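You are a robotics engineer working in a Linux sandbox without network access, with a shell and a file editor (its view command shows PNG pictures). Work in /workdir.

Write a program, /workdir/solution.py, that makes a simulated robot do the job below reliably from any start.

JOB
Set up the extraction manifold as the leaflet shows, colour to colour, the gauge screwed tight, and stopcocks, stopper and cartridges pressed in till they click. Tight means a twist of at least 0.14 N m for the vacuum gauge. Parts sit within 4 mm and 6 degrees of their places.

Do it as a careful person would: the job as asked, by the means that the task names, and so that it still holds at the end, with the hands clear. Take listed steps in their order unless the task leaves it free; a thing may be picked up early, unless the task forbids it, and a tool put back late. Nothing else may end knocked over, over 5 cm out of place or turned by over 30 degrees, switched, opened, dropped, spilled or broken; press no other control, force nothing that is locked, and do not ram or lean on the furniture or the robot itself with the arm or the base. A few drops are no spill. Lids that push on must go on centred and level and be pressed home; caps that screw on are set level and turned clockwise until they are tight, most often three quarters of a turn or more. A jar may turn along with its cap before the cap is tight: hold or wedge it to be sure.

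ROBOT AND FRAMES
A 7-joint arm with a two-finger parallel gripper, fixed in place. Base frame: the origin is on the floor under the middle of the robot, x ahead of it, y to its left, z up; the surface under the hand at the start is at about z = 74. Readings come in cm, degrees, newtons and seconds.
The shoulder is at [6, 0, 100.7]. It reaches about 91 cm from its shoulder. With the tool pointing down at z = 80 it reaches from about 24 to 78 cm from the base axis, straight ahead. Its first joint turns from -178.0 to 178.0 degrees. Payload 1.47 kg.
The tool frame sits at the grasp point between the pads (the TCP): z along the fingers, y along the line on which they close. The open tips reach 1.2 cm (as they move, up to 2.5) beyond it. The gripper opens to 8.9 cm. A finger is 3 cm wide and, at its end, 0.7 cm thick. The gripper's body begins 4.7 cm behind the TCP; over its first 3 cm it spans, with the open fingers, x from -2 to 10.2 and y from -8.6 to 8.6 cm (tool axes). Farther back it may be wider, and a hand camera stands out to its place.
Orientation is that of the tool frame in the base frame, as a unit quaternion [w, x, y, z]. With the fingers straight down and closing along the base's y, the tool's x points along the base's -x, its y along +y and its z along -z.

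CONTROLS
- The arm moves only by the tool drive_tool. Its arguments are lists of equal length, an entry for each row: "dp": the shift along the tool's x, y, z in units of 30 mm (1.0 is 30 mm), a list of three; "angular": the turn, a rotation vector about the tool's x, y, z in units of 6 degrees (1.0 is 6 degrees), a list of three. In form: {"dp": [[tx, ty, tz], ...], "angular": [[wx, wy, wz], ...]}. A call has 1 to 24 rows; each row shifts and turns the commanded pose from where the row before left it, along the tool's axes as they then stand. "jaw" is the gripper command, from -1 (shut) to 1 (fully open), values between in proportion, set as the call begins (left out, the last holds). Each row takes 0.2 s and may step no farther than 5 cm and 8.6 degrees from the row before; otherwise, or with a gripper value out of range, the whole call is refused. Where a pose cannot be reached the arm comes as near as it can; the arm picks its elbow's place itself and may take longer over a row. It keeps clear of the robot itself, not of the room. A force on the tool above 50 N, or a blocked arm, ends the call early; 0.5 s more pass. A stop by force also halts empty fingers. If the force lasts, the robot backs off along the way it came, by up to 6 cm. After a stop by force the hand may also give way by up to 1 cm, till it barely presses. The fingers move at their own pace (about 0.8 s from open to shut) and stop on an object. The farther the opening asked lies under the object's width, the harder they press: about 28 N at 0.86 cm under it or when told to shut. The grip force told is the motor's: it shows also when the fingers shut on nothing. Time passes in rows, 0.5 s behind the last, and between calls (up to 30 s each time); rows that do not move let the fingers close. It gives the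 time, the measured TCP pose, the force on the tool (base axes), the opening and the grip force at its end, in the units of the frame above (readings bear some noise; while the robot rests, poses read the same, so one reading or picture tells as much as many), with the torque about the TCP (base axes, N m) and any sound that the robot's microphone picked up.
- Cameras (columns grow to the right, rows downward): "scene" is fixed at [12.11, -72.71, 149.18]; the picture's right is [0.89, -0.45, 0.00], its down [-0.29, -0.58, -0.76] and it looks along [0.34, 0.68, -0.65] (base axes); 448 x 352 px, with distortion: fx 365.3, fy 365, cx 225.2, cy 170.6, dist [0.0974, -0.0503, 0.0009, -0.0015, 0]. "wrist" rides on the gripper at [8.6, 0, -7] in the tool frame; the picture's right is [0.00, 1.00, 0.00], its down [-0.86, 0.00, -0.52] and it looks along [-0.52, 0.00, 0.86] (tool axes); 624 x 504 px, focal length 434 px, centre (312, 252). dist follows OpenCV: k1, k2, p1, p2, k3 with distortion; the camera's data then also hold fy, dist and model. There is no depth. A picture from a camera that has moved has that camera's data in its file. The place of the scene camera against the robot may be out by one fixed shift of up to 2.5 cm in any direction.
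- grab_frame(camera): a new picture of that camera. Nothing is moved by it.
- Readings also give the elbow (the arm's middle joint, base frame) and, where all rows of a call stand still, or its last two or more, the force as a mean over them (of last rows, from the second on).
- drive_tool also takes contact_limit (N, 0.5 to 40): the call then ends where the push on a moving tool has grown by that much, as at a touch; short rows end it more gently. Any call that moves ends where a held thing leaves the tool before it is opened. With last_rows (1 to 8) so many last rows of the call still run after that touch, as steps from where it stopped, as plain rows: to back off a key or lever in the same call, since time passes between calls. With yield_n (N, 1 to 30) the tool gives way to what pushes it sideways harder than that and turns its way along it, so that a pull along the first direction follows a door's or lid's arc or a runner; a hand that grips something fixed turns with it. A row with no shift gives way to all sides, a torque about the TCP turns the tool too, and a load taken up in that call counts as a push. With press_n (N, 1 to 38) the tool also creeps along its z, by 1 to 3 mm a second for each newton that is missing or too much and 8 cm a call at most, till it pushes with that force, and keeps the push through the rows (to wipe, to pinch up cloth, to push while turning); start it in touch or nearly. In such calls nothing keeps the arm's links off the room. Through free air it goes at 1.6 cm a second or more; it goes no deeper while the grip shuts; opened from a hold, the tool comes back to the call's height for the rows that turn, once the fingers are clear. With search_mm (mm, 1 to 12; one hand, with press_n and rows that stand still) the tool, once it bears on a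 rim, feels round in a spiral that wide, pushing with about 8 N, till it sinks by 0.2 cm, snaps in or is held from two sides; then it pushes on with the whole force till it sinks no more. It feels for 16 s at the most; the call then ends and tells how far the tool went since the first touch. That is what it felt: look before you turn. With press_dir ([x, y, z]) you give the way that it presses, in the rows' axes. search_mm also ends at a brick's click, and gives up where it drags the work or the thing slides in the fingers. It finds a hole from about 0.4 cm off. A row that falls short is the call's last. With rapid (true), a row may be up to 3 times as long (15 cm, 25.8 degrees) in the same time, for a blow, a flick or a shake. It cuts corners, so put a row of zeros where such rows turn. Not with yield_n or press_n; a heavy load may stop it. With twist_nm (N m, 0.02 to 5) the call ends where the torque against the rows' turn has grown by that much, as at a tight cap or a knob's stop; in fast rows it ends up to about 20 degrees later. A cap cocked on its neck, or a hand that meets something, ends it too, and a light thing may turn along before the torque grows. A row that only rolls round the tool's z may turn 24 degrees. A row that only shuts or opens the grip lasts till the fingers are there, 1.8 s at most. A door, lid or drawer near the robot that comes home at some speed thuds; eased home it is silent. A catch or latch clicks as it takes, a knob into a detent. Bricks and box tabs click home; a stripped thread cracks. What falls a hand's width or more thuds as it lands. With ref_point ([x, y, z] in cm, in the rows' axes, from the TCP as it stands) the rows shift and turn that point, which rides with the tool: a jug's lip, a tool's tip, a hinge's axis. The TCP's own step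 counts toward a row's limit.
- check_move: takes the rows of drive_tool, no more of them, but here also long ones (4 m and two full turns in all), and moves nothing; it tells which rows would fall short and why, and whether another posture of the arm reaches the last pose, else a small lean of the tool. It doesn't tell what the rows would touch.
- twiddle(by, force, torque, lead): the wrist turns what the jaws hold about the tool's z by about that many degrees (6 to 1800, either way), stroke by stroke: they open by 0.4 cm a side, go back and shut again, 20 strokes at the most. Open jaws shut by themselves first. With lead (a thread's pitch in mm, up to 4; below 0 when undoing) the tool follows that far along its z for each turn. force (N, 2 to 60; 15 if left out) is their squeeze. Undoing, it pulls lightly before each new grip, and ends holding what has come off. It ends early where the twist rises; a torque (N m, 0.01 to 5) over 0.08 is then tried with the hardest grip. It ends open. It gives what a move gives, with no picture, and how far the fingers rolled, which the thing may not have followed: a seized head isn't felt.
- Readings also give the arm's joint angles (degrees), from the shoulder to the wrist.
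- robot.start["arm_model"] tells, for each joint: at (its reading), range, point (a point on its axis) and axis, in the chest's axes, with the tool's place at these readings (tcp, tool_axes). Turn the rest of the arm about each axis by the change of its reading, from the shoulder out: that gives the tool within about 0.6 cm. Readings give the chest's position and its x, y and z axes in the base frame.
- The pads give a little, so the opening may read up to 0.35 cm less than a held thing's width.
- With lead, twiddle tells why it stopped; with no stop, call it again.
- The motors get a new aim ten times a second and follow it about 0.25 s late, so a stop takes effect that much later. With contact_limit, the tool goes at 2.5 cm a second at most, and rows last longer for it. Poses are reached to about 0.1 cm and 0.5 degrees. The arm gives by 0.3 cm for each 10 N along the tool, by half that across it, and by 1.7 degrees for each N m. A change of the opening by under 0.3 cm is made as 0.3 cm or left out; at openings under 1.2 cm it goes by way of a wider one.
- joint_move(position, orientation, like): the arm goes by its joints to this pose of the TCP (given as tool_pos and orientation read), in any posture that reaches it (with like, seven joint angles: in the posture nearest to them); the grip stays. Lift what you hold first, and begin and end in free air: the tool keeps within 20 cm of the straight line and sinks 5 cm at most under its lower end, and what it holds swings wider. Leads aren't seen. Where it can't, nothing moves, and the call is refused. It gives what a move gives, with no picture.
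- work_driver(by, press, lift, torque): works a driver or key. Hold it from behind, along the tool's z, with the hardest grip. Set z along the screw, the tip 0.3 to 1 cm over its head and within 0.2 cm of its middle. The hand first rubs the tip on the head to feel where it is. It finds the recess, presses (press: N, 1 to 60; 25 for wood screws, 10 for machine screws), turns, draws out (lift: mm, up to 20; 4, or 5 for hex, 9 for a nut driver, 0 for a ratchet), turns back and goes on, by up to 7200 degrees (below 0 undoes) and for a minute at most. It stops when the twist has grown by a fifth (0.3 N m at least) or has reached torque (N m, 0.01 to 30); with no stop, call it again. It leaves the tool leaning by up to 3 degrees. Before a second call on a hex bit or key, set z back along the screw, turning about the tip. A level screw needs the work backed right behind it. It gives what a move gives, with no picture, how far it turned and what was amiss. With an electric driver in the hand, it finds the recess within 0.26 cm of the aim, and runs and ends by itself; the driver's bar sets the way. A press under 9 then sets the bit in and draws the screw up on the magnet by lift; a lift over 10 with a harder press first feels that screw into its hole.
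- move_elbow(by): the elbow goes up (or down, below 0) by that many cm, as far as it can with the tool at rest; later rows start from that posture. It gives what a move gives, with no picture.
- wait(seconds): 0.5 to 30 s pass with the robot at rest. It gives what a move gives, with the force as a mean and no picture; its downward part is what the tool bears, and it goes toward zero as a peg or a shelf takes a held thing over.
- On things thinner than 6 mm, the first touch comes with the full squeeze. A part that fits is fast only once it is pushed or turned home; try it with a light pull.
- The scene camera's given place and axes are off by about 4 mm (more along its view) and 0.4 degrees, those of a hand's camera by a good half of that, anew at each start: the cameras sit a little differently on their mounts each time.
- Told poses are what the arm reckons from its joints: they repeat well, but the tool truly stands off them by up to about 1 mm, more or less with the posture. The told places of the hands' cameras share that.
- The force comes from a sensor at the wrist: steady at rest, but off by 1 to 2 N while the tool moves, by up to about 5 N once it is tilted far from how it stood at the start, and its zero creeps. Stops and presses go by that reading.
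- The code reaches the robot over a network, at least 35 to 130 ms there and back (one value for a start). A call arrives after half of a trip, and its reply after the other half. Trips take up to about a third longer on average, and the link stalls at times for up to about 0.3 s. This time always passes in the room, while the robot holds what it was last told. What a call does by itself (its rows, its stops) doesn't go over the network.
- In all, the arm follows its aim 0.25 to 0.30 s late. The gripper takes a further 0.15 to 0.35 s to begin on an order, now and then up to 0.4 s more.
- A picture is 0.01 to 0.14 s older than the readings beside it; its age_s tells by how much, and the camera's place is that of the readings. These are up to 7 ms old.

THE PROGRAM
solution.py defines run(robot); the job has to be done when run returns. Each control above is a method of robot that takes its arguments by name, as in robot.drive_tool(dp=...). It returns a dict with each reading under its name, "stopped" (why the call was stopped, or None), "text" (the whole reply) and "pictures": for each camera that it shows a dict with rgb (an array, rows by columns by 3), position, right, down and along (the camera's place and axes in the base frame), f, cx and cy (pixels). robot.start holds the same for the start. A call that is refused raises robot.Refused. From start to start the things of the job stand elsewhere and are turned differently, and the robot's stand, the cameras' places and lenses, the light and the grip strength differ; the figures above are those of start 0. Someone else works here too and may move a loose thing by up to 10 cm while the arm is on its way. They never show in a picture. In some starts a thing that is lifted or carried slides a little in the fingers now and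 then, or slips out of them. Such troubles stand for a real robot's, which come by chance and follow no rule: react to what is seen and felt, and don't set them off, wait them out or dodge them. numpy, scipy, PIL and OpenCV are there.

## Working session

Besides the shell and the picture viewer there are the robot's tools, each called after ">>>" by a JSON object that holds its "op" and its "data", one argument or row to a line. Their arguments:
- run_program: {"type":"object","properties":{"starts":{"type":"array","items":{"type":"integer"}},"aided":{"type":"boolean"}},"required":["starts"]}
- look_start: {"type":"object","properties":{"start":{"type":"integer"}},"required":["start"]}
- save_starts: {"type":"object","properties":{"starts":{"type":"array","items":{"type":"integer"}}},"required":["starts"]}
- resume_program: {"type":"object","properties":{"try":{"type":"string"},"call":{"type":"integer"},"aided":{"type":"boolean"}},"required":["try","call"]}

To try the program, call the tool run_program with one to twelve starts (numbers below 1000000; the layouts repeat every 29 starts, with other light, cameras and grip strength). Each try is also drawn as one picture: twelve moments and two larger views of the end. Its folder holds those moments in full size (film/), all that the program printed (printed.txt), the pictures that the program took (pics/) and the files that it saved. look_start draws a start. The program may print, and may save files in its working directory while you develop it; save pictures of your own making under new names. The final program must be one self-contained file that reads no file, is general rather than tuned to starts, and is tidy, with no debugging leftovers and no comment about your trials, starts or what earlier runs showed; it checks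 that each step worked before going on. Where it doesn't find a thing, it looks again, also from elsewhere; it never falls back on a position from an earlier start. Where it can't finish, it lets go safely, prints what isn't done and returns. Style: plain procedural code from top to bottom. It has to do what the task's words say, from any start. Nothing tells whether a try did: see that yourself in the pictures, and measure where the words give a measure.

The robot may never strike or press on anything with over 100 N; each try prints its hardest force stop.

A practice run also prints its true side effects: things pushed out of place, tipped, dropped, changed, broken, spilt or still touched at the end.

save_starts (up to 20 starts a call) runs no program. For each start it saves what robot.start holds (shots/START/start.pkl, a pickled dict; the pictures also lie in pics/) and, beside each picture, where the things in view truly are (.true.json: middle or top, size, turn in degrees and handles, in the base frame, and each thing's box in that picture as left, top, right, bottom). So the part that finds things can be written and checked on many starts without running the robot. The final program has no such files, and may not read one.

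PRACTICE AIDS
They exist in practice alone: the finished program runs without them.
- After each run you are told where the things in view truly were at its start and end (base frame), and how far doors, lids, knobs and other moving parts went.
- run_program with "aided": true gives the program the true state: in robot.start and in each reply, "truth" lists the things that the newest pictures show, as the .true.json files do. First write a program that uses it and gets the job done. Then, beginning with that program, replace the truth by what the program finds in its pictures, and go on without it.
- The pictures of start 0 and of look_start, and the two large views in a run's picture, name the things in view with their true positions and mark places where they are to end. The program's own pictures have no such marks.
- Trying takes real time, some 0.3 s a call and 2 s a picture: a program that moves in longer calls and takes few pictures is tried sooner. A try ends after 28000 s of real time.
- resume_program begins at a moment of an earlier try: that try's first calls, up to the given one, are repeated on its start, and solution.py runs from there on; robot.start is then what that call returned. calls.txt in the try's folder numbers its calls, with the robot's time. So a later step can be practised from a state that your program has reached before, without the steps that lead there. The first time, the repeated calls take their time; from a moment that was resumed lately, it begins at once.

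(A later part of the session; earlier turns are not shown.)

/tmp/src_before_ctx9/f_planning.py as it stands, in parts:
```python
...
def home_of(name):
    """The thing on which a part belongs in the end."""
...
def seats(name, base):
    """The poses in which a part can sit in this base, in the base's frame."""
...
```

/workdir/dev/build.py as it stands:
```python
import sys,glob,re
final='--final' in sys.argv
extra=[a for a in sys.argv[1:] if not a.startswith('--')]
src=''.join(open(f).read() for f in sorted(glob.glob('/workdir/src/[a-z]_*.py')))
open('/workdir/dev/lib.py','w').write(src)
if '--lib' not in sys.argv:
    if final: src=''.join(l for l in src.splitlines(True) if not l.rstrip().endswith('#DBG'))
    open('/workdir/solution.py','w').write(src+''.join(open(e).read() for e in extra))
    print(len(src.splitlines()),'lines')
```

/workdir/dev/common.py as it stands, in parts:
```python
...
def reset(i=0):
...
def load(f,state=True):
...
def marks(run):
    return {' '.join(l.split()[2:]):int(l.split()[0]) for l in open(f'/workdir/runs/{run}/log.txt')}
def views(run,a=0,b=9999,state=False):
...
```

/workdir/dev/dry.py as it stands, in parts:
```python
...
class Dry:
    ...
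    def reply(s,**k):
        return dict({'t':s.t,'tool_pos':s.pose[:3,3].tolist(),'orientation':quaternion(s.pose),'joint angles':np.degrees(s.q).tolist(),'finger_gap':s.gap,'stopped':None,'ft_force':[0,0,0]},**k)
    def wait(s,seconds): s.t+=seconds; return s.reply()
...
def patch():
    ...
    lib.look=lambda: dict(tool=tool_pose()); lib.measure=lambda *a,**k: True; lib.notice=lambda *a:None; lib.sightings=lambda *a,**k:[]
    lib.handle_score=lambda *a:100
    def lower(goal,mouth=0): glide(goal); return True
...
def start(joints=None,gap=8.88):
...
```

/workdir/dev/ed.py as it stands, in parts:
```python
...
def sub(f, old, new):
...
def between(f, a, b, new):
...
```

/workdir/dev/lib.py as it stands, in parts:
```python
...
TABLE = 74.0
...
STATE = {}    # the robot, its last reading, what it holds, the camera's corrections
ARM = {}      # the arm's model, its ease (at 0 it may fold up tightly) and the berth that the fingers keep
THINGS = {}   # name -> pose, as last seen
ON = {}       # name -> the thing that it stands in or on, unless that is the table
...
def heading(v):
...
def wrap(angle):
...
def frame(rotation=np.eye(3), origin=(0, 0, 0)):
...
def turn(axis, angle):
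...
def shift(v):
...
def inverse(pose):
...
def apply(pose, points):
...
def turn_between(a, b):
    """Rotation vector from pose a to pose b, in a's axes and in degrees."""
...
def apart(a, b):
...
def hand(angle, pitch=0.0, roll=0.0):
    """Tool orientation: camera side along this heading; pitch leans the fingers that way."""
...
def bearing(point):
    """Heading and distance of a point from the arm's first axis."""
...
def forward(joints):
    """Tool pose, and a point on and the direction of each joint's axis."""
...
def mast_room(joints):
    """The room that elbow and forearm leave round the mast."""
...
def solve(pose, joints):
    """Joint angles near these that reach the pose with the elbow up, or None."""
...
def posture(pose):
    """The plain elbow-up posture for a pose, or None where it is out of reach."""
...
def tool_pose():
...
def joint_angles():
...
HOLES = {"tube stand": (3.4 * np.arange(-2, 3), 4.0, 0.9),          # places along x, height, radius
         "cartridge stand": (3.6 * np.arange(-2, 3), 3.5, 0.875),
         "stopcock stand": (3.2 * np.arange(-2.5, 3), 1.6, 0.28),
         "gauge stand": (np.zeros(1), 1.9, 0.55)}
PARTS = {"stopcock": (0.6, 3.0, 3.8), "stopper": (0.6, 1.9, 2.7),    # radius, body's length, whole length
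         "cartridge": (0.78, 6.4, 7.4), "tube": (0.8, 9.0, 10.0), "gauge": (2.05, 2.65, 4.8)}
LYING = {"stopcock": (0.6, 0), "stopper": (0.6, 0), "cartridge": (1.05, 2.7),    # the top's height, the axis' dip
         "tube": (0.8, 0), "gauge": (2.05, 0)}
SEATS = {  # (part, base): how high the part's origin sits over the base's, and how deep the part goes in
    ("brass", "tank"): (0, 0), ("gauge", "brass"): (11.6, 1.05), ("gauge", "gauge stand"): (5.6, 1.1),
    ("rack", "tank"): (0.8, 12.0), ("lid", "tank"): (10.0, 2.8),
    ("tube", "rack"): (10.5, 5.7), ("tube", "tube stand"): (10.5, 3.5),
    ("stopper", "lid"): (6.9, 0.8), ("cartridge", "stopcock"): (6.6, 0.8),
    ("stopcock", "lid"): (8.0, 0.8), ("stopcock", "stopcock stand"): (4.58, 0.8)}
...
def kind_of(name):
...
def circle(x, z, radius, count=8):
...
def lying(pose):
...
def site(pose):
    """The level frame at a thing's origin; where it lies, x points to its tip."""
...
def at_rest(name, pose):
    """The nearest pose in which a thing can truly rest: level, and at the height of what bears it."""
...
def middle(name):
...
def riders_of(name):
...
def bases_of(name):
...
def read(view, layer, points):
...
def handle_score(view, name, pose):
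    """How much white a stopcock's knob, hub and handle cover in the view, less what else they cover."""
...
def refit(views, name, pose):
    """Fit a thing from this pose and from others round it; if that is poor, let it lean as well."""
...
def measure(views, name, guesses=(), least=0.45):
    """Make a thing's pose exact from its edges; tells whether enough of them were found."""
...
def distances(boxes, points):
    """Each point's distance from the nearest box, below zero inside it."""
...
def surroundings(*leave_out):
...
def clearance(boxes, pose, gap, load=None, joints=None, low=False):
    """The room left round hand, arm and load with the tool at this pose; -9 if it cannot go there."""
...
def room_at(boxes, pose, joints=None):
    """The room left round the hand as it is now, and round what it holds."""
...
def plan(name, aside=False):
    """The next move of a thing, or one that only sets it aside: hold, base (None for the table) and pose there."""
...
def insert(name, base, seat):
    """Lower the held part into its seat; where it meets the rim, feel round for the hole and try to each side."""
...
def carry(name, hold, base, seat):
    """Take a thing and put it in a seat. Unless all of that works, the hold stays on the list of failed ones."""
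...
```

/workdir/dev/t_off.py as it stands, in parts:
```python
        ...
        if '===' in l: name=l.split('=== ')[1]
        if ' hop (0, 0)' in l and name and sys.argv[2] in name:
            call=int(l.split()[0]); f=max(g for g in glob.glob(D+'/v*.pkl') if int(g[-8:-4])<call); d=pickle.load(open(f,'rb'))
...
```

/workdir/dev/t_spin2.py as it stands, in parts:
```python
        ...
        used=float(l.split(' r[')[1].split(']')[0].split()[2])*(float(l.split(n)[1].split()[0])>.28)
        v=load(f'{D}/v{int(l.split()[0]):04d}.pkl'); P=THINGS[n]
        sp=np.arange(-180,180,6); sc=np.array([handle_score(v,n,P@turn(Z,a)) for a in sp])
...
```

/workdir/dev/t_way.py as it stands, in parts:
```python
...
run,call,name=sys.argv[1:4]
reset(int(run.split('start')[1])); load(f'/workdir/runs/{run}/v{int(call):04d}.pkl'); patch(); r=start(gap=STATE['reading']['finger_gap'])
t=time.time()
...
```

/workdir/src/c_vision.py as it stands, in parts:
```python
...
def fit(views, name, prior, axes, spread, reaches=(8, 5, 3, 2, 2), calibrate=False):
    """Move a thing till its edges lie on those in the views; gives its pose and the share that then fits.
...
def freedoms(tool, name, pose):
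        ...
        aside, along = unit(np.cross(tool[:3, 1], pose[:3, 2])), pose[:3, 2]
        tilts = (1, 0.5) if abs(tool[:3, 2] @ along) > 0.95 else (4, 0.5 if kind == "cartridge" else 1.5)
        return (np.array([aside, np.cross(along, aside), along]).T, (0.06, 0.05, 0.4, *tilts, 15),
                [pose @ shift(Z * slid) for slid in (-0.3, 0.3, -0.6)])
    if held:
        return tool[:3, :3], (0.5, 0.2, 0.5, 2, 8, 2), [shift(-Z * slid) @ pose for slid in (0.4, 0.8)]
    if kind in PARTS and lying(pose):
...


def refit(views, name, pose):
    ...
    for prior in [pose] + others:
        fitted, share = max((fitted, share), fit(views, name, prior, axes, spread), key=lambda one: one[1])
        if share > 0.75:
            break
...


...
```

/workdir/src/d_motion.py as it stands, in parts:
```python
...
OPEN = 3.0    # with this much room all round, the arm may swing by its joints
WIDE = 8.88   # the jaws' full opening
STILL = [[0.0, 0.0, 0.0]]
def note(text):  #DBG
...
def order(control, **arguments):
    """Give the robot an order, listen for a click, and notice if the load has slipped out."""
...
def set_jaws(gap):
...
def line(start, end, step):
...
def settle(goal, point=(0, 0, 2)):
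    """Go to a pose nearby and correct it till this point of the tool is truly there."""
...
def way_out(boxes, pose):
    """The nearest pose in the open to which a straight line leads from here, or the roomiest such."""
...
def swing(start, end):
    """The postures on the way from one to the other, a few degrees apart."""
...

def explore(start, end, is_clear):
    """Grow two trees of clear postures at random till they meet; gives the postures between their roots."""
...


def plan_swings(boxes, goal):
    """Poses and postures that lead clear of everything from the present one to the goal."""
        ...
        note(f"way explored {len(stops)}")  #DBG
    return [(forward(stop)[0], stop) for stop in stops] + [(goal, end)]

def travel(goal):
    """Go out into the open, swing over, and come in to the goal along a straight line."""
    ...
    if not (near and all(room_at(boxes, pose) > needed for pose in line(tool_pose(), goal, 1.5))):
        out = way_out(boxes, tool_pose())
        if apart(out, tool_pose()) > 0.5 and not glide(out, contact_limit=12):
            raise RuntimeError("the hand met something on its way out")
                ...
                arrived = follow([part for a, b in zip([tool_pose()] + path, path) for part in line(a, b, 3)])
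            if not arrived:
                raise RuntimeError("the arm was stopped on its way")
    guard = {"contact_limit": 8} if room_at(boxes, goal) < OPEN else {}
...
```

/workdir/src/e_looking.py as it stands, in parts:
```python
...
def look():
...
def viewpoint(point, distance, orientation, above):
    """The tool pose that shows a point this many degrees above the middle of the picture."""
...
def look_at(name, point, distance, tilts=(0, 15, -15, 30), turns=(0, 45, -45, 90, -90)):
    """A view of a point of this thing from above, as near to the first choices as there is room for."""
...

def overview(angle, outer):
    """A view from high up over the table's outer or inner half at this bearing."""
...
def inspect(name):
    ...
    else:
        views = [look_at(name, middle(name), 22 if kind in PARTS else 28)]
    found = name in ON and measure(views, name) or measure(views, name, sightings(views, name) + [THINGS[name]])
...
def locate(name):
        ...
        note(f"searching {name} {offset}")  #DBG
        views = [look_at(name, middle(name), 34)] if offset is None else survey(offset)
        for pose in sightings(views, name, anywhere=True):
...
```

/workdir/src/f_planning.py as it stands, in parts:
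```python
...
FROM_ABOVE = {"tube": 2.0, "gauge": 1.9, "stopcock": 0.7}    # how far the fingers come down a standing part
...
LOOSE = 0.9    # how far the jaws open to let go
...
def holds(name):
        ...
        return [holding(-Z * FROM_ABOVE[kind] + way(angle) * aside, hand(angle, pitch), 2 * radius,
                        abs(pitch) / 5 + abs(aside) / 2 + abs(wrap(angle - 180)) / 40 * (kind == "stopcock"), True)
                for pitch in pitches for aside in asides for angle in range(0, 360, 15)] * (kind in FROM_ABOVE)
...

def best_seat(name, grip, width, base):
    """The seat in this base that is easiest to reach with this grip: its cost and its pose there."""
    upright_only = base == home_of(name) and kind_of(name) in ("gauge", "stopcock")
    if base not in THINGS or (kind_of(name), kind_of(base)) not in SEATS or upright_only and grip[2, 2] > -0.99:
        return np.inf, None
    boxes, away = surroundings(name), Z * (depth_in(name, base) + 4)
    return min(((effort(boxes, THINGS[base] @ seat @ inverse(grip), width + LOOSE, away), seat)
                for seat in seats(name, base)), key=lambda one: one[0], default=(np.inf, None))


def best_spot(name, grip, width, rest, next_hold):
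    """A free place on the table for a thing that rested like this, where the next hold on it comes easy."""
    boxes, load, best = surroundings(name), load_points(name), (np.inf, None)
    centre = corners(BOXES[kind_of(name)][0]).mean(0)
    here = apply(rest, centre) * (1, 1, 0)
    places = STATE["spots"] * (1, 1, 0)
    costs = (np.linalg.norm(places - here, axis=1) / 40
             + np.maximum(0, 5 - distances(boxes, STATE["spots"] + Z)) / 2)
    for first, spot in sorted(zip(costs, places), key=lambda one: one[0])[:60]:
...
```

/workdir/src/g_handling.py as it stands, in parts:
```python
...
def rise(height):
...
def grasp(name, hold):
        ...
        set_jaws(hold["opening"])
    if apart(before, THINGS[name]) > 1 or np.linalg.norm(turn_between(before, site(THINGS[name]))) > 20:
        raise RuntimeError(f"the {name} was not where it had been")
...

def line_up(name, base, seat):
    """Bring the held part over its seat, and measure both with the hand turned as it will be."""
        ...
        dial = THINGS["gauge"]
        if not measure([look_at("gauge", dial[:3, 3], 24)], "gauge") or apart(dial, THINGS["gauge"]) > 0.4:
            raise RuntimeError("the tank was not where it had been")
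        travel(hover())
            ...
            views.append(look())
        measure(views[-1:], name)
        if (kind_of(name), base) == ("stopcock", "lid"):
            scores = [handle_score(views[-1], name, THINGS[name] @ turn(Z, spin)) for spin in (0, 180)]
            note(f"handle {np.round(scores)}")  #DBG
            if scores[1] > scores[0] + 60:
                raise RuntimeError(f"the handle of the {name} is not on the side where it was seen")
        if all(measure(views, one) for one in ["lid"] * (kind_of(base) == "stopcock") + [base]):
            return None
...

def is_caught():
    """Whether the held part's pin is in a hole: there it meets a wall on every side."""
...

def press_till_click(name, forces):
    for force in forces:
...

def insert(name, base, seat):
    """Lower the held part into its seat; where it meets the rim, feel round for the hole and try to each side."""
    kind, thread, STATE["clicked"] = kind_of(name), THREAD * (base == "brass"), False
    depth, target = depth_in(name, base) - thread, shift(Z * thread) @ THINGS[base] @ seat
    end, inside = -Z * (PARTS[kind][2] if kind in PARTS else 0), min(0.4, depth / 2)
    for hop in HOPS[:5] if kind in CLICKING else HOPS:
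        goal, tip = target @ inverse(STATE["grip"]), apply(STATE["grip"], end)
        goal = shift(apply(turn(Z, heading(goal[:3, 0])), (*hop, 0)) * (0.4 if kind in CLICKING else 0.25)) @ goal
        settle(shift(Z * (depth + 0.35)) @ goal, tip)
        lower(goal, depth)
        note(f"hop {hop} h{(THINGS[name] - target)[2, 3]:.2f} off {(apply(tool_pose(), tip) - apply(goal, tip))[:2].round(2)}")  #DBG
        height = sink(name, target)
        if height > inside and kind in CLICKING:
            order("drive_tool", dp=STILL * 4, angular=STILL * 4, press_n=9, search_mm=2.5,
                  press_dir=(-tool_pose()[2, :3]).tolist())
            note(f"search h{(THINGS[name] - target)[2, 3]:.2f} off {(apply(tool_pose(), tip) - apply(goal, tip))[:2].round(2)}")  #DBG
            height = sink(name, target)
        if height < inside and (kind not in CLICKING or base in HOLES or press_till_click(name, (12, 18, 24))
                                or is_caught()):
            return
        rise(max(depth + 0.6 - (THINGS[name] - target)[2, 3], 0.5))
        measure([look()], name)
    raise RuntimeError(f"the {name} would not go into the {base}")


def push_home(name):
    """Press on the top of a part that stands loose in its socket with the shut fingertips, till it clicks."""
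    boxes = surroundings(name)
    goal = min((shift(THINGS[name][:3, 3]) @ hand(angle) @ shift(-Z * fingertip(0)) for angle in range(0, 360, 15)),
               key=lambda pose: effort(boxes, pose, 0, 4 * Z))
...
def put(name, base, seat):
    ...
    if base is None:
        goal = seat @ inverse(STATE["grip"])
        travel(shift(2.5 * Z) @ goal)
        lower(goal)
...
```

```bash
cd /workdir/dev; cat > t_w2.py <<'E'
from dry import *
run,call,name=sys.argv[1:4]
reset(int(run.split('start')[1])); load(f'/workdir/runs/{run}/v{int(call):04d}.pkl'); patch(); r=start(gap=STATE['reading']['finger_gap'])
ARM.update(ease=-.2)
ps=lib.plan_swings
def dbg(boxes,goal):
    s,e=joint_angles(),posture(goal); t=time.time()
    print('held',STATE['held'],'here',tool_pose()[:3,3].round(),np.degrees(s).round(),round(room_at(boxes,tool_pose(),s),1),round(mast_room(s),1),'goal',goal[:3,3].round(),np.degrees(e).round(),round(room_at(boxes,goal),1))
    try: o=ps(boxes,goal)
    except RuntimeError: print('  FAILED',round(time.time()-t)); raise
    print('  ',[np.degrees(j).round().tolist() for _,j in o[:-1]],round(time.time()-t)); return o
lib.plan_swings=dbg
try:
    m=plan(name); carry(name,*m)
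except RuntimeError as e: print('STOP',e)
print('\n'.join(l for l in STATE['log'] if l.startswith(('plan','TROUBLE','way'))), r.warn[:5])
E
for c in 550 556 581; do python t_w2.py 021_start1 $c "yellow stopcock"; done; python t_w2.py 021_start6 1020 "blue cartridge"
```

```text
held None here [ 31. -10.  83.] [ -56.  -12.   -4.  168.   67.   61. -153.] 4.9 8.2 goal [39. -4. 93.] [ -14.  -18.    1.  141. -169.  -31.  -20.] 3.1
   [[-13.0, -22.0, 1.0, 133.0, -172.0, -42.0, -15.0]] 0
held yellow stopcock here [36. -4. 83.] [  -8.  -13.  -13.  156. -150.  -13.  -49.] 3.3 8.4 goal [55. 20. 82.] [23. 44. -0. 76. -0. 87. -0.] 3.2
   [[15.0, 4.0, -1.0, 146.0, -109.0, -36.0, -48.0], [18.0, 17.0, -1.0, 103.0, -6.0, 64.0, -15.0], [21.0, 35.0, 0.0, 75.0, 4.0, 75.0, -11.0]] 3
plan yellow stopcock -> None cost 20.8 ease 0 berth 0.15 hold 8.4 w3.8 pitch -27 head 90 seat [53.3 21.8 74.6] -67
way explored 3 []
held yellow stopcock here [36. -4. 88.] [ 28. -35. -23. 163. 134. -20.  41.] 3.1 10.1 goal [49. 23. 80.] [29. 44. -0. 80. -0. 90. -0.] 3.1
   [[14.0, -36.0, -20.0, 152.0, 166.0, -29.0, 2.0]] 0
plan yellow stopcock -> None cost 21.6 ease 0 berth 0.15 hold 9.2 w3.8 pitch -35 head 90 seat [47.1 24.7 74.6] -61 []
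held yellow stopcock here [36. -4. 83.] [ -15.  -13.  -14.  160. -130.  -15.  -79.] 3.1 8.4 goal [55. 20. 81.] [23. 44. -0. 78. -0. 85. -0.] 3.1
   [[0.0, -7.0, -6.0, 162.0, -119.0, -34.0, -77.0], [18.0, -2.0, -1.0, 149.0, -102.0, -37.0, -74.0], [19.0, 24.0, -0.0, 97.0, -2.0, 56.0, -15.0], [21.0, 37.0, -0.0, 78.0, 1.0, 75.0, -14.0]] 3
plan yellow stopcock -> None cost 22.0 ease 0 berth 0.15 hold 9.7 w3.8 pitch -27 head 90 seat [53.3 21.8 74.6] -67
way explored 4 []
held blue cartridge here [25. 36. 81.] [ 48.  16.   2. 167. -22. -47.  -2.] 3.5 12.3 goal [ 34.  46. 104.] [ 45.  44.   0.  48.  30. 119.  49.] 3.0
  FAILED 6
STOP there is no clear way for the arm
plan blue cartridge -> blue stopcock cost 6.1 ease 1 berth 0.15 hold 5.2 w1.6 pitch 45 head 0 seat [0.  0.  6.6] -135 []
```

```bash
cd /workdir/dev; python - <<'E'
from common import *
for s in (0,1,2,3,4,5,6,7,8,9,10,12):
    J=[];m=marks(f'021_start{s}')
    for f in sorted(glob.glob(f'/workdir/runs/021_start{s}/v*.pkl')):
        d=pickle.load(open(f,'rb')); r=d['reading']
        if r['finger_gap']>8 : J.append([int(f[-8:-4])]+r['joint angles'])
    J=np.array(J); a=m['survey done']; b=m['=== gauge']
    print(s,'cal',J[(J[:,0]>a)&(J[:,0]<=b),4].round().astype(int).tolist(),'later>145',sorted(J[(J[:,0]>b)&(J[:,4]>145),4].round().astype(int).tolist()),'of',(J[:,0]>b).sum(),'survey max',J[J[:,0]<=a,4].max())
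E
```

```text
0 cal [151, 119, 125, 88, 167, 125, 88] later>145 [147, 148, 150, 151, 153, 156, 161, 162, 162, 163, 163, 164, 167, 171] of 29 survey max 139.1
1 cal [152, 120, 126, 90, 168, 126, 90] later>145 [150, 150, 150, 150, 151, 152, 153, 153, 156, 156, 160, 163, 164, 166, 166, 168, 170] of 21 survey max 138.9
2 cal [154, 122, 128, 92, 170, 128, 92] later>145 [149, 150, 154, 155, 157, 160, 164, 167, 168, 173, 173] of 30 survey max 138.8
3 cal [150, 119, 124, 87, 167, 124, 87] later>145 [145, 149, 150, 153, 154, 154, 157, 157, 165, 165, 166, 166, 172, 173] of 26 survey max 139.2
4 cal [155, 124, 130, 94, 158, 130, 94] later>145 [146, 148, 152, 156, 163, 163, 168, 168, 170, 172] of 27 survey max 139.2
5 cal [150, 134, 138, 105, 167, 138, 105] later>145 [147, 149, 150, 151, 154, 157, 160, 160, 163, 164, 166, 168] of 33 survey max 139.2
6 cal [149, 118, 123, 85, 166, 123, 85] later>145 [148, 148, 152, 153, 157, 159, 164, 164, 165, 167, 169, 170] of 28 survey max 139.2
7 cal [154, 132, 136, 103, 165, 137, 110, 161, 123, 128, 93, 157, 129, 93] later>145 [150, 151, 151, 154, 157, 158, 160, 162, 162, 163, 169, 169] of 51 survey max 138.9
8 cal [139, 103, 110, 66, 162, 110, 65] later>145 [148, 150, 151, 155, 163, 165, 166, 167, 169] of 28 survey max 138.8
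9 cal [150, 119, 124, 87, 167, 124, 87] later>145 [147, 148, 149, 149, 150, 152, 152, 152, 152, 153, 153, 157, 157, 160, 160, 161, 161, 161, 161, 163, 172] of 45 survey max 139.1
10 cal [155, 124, 130, 94, 159, 130, 95] later>145 [148, 149, 149, 150, 151, 152, 153, 153, 158, 158, 164, 164, 164, 165, 167, 171] of 40 survey max 138.9
12 cal [143, 110, 116, 76, 160, 117, 76] later>145 [148, 148, 149, 152, 153, 163, 164, 166, 167, 171, 171] of 33 survey max 138.8
```

```bash
cd /workdir; cat dev/ed.py; cp -r src /tmp/src_021; python - <<'E'
import sys; sys.path.insert(0,'dev')
from ed import *
# --- vision
sub('c_vision.py','''        tilts = (1, 0.5) if abs(tool[:3, 2] @ along) > 0.95 else (4, 0.5 if kind == "cartridge" else 1.5)
        return (np.array([aside, np.cross(along, aside), along]).T, (0.06, 0.05, 0.4, *tilts, 15),''',
'''        turns = (1, 0.5, 15) if abs(tool[:3, 2] @ along) > 0.95 else (4, 0.5 if kind == "cartridge" else 1.5, 1)
        return (np.array([aside, np.cross(along, aside), along]).T, (0.06, 0.05, 0.4, *turns),''')
sub('c_vision.py','(0.5, 0.2, 0.5, 2, 8, 2)','(0.5, 0.2, 0.5, 1, 0.6, 2)')
sub('c_vision.py','''        fitted, share = max((fitted, share), fit(views, name, prior, axes, spread), key=lambda one: one[1])
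        if share > 0.75:''','''        other, more = fit(views, name, prior, axes, spread)
        if more > share + 0.08 * (held and share > 0):
            fitted, share = other, more
        if share > 0.75:''')
# --- motion
between('d_motion.py','def explore(','def plan_swings(','''def legs(start, end):
    """The postures that split a swing so that, in each leg, the tool keeps close to a straight line."""
    path = np.array([forward(joints)[0][:3, 3] for joints in np.linspace(start, end, 9)])
    if np.linalg.norm(path - np.linspace(path[0], path[-1], 9), axis=1).max() < 4:
        return [end]
    return legs(start, (start + end) / 2) + legs((start + end) / 2, end)


def ladder(joints, is_clear):
    """Postures that take the tool straight up from this one, as far as that is clear."""
    rungs = [joints]
    while len(rungs) < 9:
        higher = solve(shift(3 * Z) @ forward(rungs[-1])[0], rungs[-1])
        if higher is None or not all(map(is_clear, swing(rungs[-1], higher))):
            break
        rungs.append(higher)
    return rungs


def explore(start, end, is_clear):
    """Grow two trees of clear postures at random till they meet; gives the postures between their roots."""
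    random, room = np.random.default_rng(0), np.radians([20, 35, 15, 35, 40, 40, 30])
    ladders = ladder(start, is_clear), ladder(end, is_clear)
    low = np.maximum(np.vstack(ladders).min(0) - room, ARM["limits"][:, 0] + 0.1)
    high = np.minimum(np.vstack(ladders).max(0) + room, ARM["limits"][:, 1] - 0.1)
    trees = [[rungs[:i + 1] for i in range(len(rungs))] for rungs in ladders]
    for attempt in range(3000):
        target = random.uniform(low, high)
        for tree, steps in zip(trees[::(-1) ** attempt], (4, 99)):
            branch = min(tree, key=lambda branch: np.linalg.norm(branch[-1] - target))
            reached = list(itertools.takewhile(is_clear, swing(branch[-1], target)[:steps]))
            if not reached:
                break
            target = reached[-1]
            tree.append(branch + [target])
        if np.allclose(trees[0][-1][-1], trees[1][-1][-1]):
            return trees[0][-1][1:] + trees[1][-1][-2:0:-1]
    raise RuntimeError("there is no clear way for the arm")


''')
sub('d_motion.py','''    return [(forward(stop)[0], stop) for stop in stops] + [(goal, end)]''',
'''    stops = [stop for a, b in zip([start] + stops, stops + [end]) for stop in legs(a, b)]
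    return [(forward(stop)[0], stop) for stop in stops[:-1]] + [(goal, end)]''')
sub('d_motion.py','''            if not arrived:
                raise RuntimeError("the arm was stopped on its way")''','''            if np.degrees(np.abs(joint_angles() - joints).max()) > 6: note(f"deviates {np.degrees(joint_angles()).round()} {np.degrees(joints).round()}")  #DBG
            if not arrived:
                raise RuntimeError("the arm was stopped on its way")''')
sub('d_motion.py','''        out = way_out(boxes, tool_pose())
''','''        ease, ARM["ease"] = ARM["ease"], -0.2
        out, ARM["ease"] = way_out(boxes, tool_pose()), ease
''')
E
grep -n "def look_at" -A20 src/e_looking.py | head -3
```

```text
def path(f): return f'/workdir/src/{f}'+('' if f.endswith('.py') else '.py')
def sub(f, old, new):
    s=open(path(f)).read()
    assert s.count(old)==1, (f, s.count(old), old[:60])
    open(path(f),'w').write(s.replace(old,new))
def between(f, a, b, new):
    s=open(path(f)).read()
    i=s.index(a); j=s.index(b,i+1) if b else len(s)
    open(path(f),'w').write(s[:i]+new+s[j:])
25:def look_at(name, point, distance, tilts=(0, 15, -15, 30), turns=(0, 45, -45, 90, -90)):
26-    """A view of a point of this thing from above, as near to the first choices as there is room for."""
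27-    boxes, blinds = surroundings(), surroundings(name, *riders_of(name), *bases_of(name))
```

```bash
cd /workdir; python - <<'E'
import sys; sys.path.insert(0,'dev')
from ed import *
sub('d_motion.py','''        ease, ARM["ease"] = ARM["ease"], -0.2
        out, ARM["ease"] = way_out(boxes, tool_pose()), ease
''','''        out = way_out(boxes, tool_pose())
''')
# --- looking
between('e_looking.py','def look_at(','def overview(','''def look_at(name, point, distance, tilts=(0, 15, -15, 30), turns=(0, 45, -45, 90, -90), easy=False):
    """A view of a point of this thing from above, as near to the first choices as there is room for.

    For an easy one, poses come first in which the arm has much room and is not folded up.
    """
    boxes, blinds = surroundings(), surroundings(name, *riders_of(name), *bases_of(name))
    if STATE["held"]:
        poses = [viewpoint(point, distance + more, turn(Z, spin) @ frame(tool_pose()[:3, :3]), 24)
                 for more in (0, 5, 10, 15) for spin in (0, 30, -30, 60, -60, 90, -90, 135, -135, 180)]
    else:
        poses = [viewpoint(point, distance + more, hand(bearing(point)[0] + spin, 25 + tilt), 6)
                 for more in (0, 4, 8, 14) for tilt in tilts for spin in turns]
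    for margin, room, fold in [(1.0, OPEN + 1, 155)] * easy + [(1.0, 1.5, 180), (-9.0, 1.5, 180)]:
        for pose in poses:
            sight = np.linspace(point + 2 * Z, (pose @ STATE["mount"])[:3, 3], 30)
            if (distances(blinds, sight).min() > margin and room_at(boxes, pose) > room
                    and (STATE["held"] or clearance(boxes, pose, WIDE) > room) and posture(pose)[3] < np.radians(fold)):
                travel(pose)
                if not STATE["held"]:
                    set_jaws(WIDE)
                return look()
    raise RuntimeError(f"there is no place from which to see the {name}")


''')
sub('e_looking.py','22 if kind in PARTS else 28)]','22 if kind in PARTS else 28, easy=True)]')
sub('e_looking.py','[look_at(name, middle(name), 34)]','[look_at(name, middle(name), 34, easy=True)]')
# --- planning
sub('f_planning.py','abs(wrap(angle - 180)) / 40','abs(wrap(angle - 180)) / 10')
between('f_planning.py','def best_seat(','def best_spot(','''def best_seat(name, grip, width, base):
    """The seat in this base that is easiest to reach with this grip: its cost and its pose there."""
    upright_only = base == home_of(name) and kind_of(name) in ("gauge", "stopcock")
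    if base not in THINGS or (kind_of(name), kind_of(base)) not in SEATS or upright_only and grip[2, 2] > -0.99:
        return np.inf, None
    boxes, away, best = surroundings(name), Z * (depth_in(name, base) + 4), (np.inf, None)
    for seat in seats(name, base):
        cost = effort(boxes, THINGS[base] @ seat @ inverse(grip), width + LOOSE, away)
        if base == "stopcock stand" and cost < best[0]:    # it is to be taken again with its knob to the camera
            again = holding(-Z * FROM_ABOVE["stopcock"], hand(180), 1.2, 0, True)["tool"]
            cost += min(effort(boxes, THINGS[base] @ seat @ again, 2.6, 5 * Z), 8)
        best = min(best, (cost, seat), key=lambda one: one[0])
    return best


''')
sub('f_planning.py','''    here = apply(rest, centre) * (1, 1, 0)
''','''    here = apply(rest, centre) * (1, 1, 0)
    if lying(rest):
        here[2] = at_rest(name, rest)[2, 3] - LYING[kind_of(name)][0] - TABLE
''')
# --- handling
sub('g_handling.py','''    if apart(before, THINGS[name]) > 1 or np.linalg.norm(turn_between(before, site(THINGS[name]))) > 20:''',
'''    spun = np.linalg.norm(turn_between(before, site(THINGS[name])))
    if apart(before, THINGS[name]) > 1 or spun > (40 if name in ON else 20):''')
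sub('g_handling.py','''        if not measure([look_at("gauge", dial[:3, 3], 24)], "gauge") or apart(dial, THINGS["gauge"]) > 0.4:
            raise''','''        view = look_at("gauge", dial[:3, 3], 24)
        in_view = np.isfinite(read(view, "light", apply(dial, circle(0, 0, 2))[None])).all()
        if in_view and (not measure([view], "gauge") or apart(dial, THINGS["gauge"]) > 0.4):
            raise''')
between('g_handling.py','''        measure(views[-1:], name)
''','''        if all(measure(views, one)''','''        if (kind_of(name), base) == ("stopcock", "lid"):
            check_handle(views[-1], name)
        else:
            measure(views[-1:], name)
''')
sub('g_handling.py','def line_up(','''def check_handle(view, name):
    """Measure the held stopcock. If it has spun in the fingers, it has to be taken afresh."""
    before = THINGS[name]
    scores = [handle_score(view, name, before @ turn(Z, spin)) for spin in range(0, 360, 6)]
    note(f"handle gain {max(scores[3:-2]) - scores[0]:.0f} at {6 * np.argmax(scores)}")  #DBG
    measure([view], name)
    if max(scores[3:-2]) > scores[0] + 60 or abs(turn_between(before, THINGS[name])[2]) > 10:
        raise RuntimeError(f"the {name} has turned in the fingers")


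def line_up(''')
between('g_handling.py','def is_caught(','def press_till_click(','')
between('g_handling.py','def insert(','def push_home(','''def insert(name, base, seat):
    """Lower the held part into its seat; where it meets the rim, feel round for the hole and try to each side."""
    kind, thread, STATE["clicked"] = kind_of(name), THREAD * (base == "brass"), False
    depth, target = depth_in(name, base) - thread, shift(Z * thread) @ THINGS[base] @ seat
    end, inside = -Z * (PARTS[kind][2] if kind in PARTS else 0), min(0.4, depth / 2)
    for hop in HOPS[:5] if kind in CLICKING else HOPS:
        goal, tip = target @ inverse(STATE["grip"]), apply(STATE["grip"], end)
        goal = shift(apply(turn(Z, heading(goal[:3, 0])), (*hop, 0)) * 0.25) @ goal
        settle(shift(Z * (depth + 0.35)) @ goal, tip)
        lower(goal, depth)
        note(f"hop {hop} h{(THINGS[name] - target)[2, 3]:.2f} off {(apply(tool_pose(), tip) - apply(goal, tip))[:2].round(2)}")  #DBG
        height = sink(name, target)
        if height > inside and kind in CLICKING:
            order("drive_tool", dp=STILL * 4, angular=STILL * 4, press_n=9, search_mm=2.5,
                  press_dir=(-tool_pose()[2, :3]).tolist())
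            note(f"search h{(THINGS[name] - target)[2, 3]:.2f} off {(apply(tool_pose(), tip) - apply(goal, tip))[:2].round(2)}")  #DBG
            height = sink(name, target)
        if kind not in CLICKING or base in HOLES:
            if height < inside:
                return
        elif height < depth - 0.2 or STATE["clicked"]:
            if press_till_click(name, (12, 18, 24, 30)) or stands_loose(name, target):
                return
        rise(max(depth + 0.6 - (THINGS[name] - target)[2, 3], 0.5))
        measure([look()], name)
    raise RuntimeError(f"the {name} would not go into the {base}")


''')
sub('g_handling.py','def insert(','''def stands_loose(name, target):
    """Whether a stopper or stopcock that has not clicked is so far in its socket that it can be let go."""
    if kind_of(name) == "cartridge" or not measure([look()], name):
        return False
    off = apply(THINGS[name] - target, -Z * PARTS[kind_of(name)][2])
    note(f"loose {off.round(2)}")  #DBG
    return np.hypot(*off[:2]) < 0.35 and abs(off[2]) < 0.3


def insert(''')
sub('g_handling.py','''        goal = seat @ inverse(STATE["grip"])
        travel''','''        seat = site(seat) @ inverse(site(STATE["rest"])) @ STATE["rest"]
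        goal = seat @ inverse(STATE["grip"])
        travel''')
E
sed -n '/^def put(/,/^def pull/p' src/g_handling.py
```

```text
def put(name, base, seat):
    """Set the held thing into a seat of this base, or down on the table; let go, and see how it stands."""
    if base is None:
        seat = site(seat) @ inverse(site(STATE["rest"])) @ STATE["rest"]
        goal = seat @ inverse(STATE["grip"])
        travel(shift(2.5 * Z) @ goal)
        lower(goal)
    else:
        line_up(name, base, seat)
        insert(name, base, seat)
    if base == "brass":
        screw_tight()
    else:
        let_go(base)
    THINGS[name] = THINGS[base] @ seat if base else seat
    if not measure([look()], name) and name not in DONE:
        locate(name)
    if base: note(f"seated {name} {(inverse(THINGS[base] @ seat) @ THINGS[name])[:3, 3].round(2)} {turn_between(THINGS[base] @ seat, THINGS[name]).round(1)}")  #DBG
    if kind_of(name) in CLICKING and name not in DONE and is_home(name):
        push_home(name)


def carry(name, hold, base, seat):
    """Take a thing and put it in a seat. Unless all of that works, the hold stays on the list of failed ones."""
    grasp(name, hold)
    rise(depth_in(name, STATE["source"]) + 0.8)
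    put(name, base, seat)
    STATE["failed"].pop()


def put_back(name):
    """Set the held thing down where it is safe: in the stand that it came from, or on the table."""
    base = STATE["source"]
    if base:
        cost, seat = best_seat(name, STATE["grip"], STATE["width"], base)
    else:
        same = dict(tool=inverse(site(STATE["rest"])) @ STATE["rest"] @ inverse(STATE["grip"]), width=STATE["width"])
        cost, seat = best_spot(name, STATE["grip"], STATE["width"], STATE["rest"], same)
    try:
        if cost < np.inf:
            put(name, base, seat)
    finally:
        if STATE["held"]:
            put(name, None, STATE["rest"])


def pull_lid_near():
```

```bash
cd /workdir; python - <<'E'
import sys; sys.path.insert(0,'dev')
from ed import *
sub('g_handling.py','''[2]) > 10:
        raise''','''[2]) > 10:
        STATE["failed"].pop()
        raise''')
E
cd dev; cat > t_spin3.py <<'E'
from common import *
for s in (0,1,2,3,4,5,6,7,8,9,10,12):
    D=f'/workdir/runs/021_start{s}'; L=open(D+'/log.txt').read().splitlines(); reset(s); out=[]
    for i,l in enumerate(L):
        if ' handle [' in l:
            v=load(f'{D}/v{int(l.split()[0]):04d}.pkl'); n=STATE['held']; STATE['log']=[]; STATE.pop('robot',None); STATE['failed']=[0]
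            try: check_handle(v,n); r=''
            except RuntimeError: r='!'
            out.append(n[0]+STATE['log'][0].split('gain')[1].replace(' at ','@')+r)
    ct=[]
    for i,l in enumerate(L):
        if ' hop (0, 0)' in l and 'cartridge' in L[i-1]+L[i-3]:
            m=[x for x in L[i-4:i] if 'cartridge' in x and 'measure' in x]
            if not m: continue
            v=load(f'{D}/v{int(m[-1].split()[0]):04d}.pkl'); n=STATE['held']; P=THINGS[n]; q,sh=refit([v],n,P)
            old=m[-1].split('d[')[1].split(']')[0].split()[2]
            ct.append(f'{n[0]}{(inverse(P)@q)[2,3]:.2f}({old})')
    print(s,' '.join(out),'|',' '.join(ct))
E
python t_spin3.py; python t_w2.py 021_start6 1020 "blue cartridge"
```

```text
0 r -141@0 y 0@0 g 345@30! b -161@0 p -120@354 | 
1 r -98@6 y 43@6 | 
2 r -153@0 y -91@354 g -158@0 b -106@354 p 49@174 | 
3 r -118@0 y 289@222! g -138@0 b -125@0 p -117@0 | 
4 r -130@0 y -88@354 g -143@0 b -143@0 p -144@0 | 
5 r -146@0 y -112@0 g -128@0 b -153@0 p -142@0 | 
6 r -13@354 y -97@0 g 4@6 b -82@354 p -117@0 | 
7 r -145@0 y -120@0 g -148@0 b -101@6 p 358@216! | 
8 r -109@0 y -108@0 g -121@0 b -119@0 p 0@0 | 
9 r 280@30! y 3@6 g -149@0 b -126@0 p -146@0 | 
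10 r 300@330! y -119@0 g -171@0 b -162@0 p -180@0 | 
12 r -122@0 y -115@0 g 393@138! b -119@0 p -120@0 | g0.01(-0.88)
held blue cartridge here [25. 36. 81.] [ 48.  16.   2. 167. -22. -47.  -2.] 3.5 12.3 goal [ 34.  46. 104.] [ 45.  44.   0.  48.  30. 119.  49.] 3.0
   [[38.0, -14.0, -1.0, 158.0, -82.0, -24.0, 55.0], [39.0, -14.0, -2.0, 147.0, -74.0, -12.0, 57.0], [41.0, 0.0, -1.0, 123.0, -48.0, 21.0, 55.0], [42.0, 15.0, -1.0, 98.0, -22.0, 54.0, 53.0], [44.0, 29.0, -0.0, 73.0, 4.0, 86.0, 51.0]] 0
plan blue cartridge -> blue stopcock cost 6.1 ease 1 berth 0.15 hold 5.2 w1.6 pitch 45 head 0 seat [0.  0.  6.6] -135
way explored 2 []
```

```bash
cd /workdir/dev; python - <<'E'
import re
s=open('dry.py').read()
s=s.replace("lib.handle_score=lambda *a:100","lib.handle_score=lambda *a:100; lib.read=lambda *a:np.ones(1)")
open('dry.py','w').write(s)
E
(python t_dry.py 1 6 > /tmp/d1.txt 2>&1 &) ; python t_dry.py 9 2 > /tmp/d2.txt 2>&1; sleep 20; cat /tmp/d1.txt /tmp/d2.txt
```

```text
1 123s robot 948s g:T14,S7,H0 r:H1 rt:H3 yt:H3 gt:H3 bt:H3 pt:H3 l:H2 s:T16,H2 rs:T15,S6,H0(15s) ys:T28,w2,w4,S6,H2(14s) gs:T13,S8,H2 bs:T23,S6,H0(12s) ps:T14,S6,H2 rc:H5 yc:T13,H3 gc:H2^109 bc:T13,H2 pc:T20,H4
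6 135s robot 928s g:S9,H0 r:H1 rt:H3 yt:H5 gt:H2 bt:H3 pt:H3 l:H9^109 s:T13,H2 rs:T18,S7,H0(12s) ys:T16,S7,w2,H2(17s) gs:T14,S7,w2,H2(13s) bs:T16,S7,H1(14s) ps:T14,S7,H2(12s) rc:T13,H2 yc:H8 gc:T13,H3^109 bc:T17,w4,H2^109(14s) pc:H3,w1^108
9 126s robot 902s g:H0 r:H1 rt:H3 yt:H3 gt:H2 bt:H3 pt:H3 l:H2 s:T22,H2 rs:T14,S7,H0 ys:T13,S7,H2 gs:T14,S7,H2(12s) bs:T14,S7,H1(12s) ps:T16,S7,H2(12s) rc:T22,H1 yc:H6 gc:T15,H3 bc:T20,H2 pc:T14,w2,H2^113
2 117s robot 904s g:H1 r:H2 rt:H3 yt:H8 gt:H2 bt:H5 pt:H4 l:H3 s:H4,w1 rs:S8,H0 ys:T13,S7,H2 gs:T19,S7,H2(13s) bs:T15,S7,H1(17s) ps:T22,S7,H2(15s) rc:T15,H2 yc:T14,H3^109 gc:T14,H3,w2^110 bc:H7 pc:T14,H2,w2^110
```

```bash
cd /workdir; sed -i 's/scores\[0\] + 60 or/scores[0] + 100 or/' src/g_handling.py; python dev/build.py; tail -5 solution.py
```

```text
1860 lines
    except (RuntimeError, ValueError) as trouble:
        print(f"Stopped: {trouble}.")
    stand_clear()
    undone = [name for name in STEPS if name not in DONE]
    print("Not done: " + ", ".join(undone) if undone else "The manifold is set up.")
```

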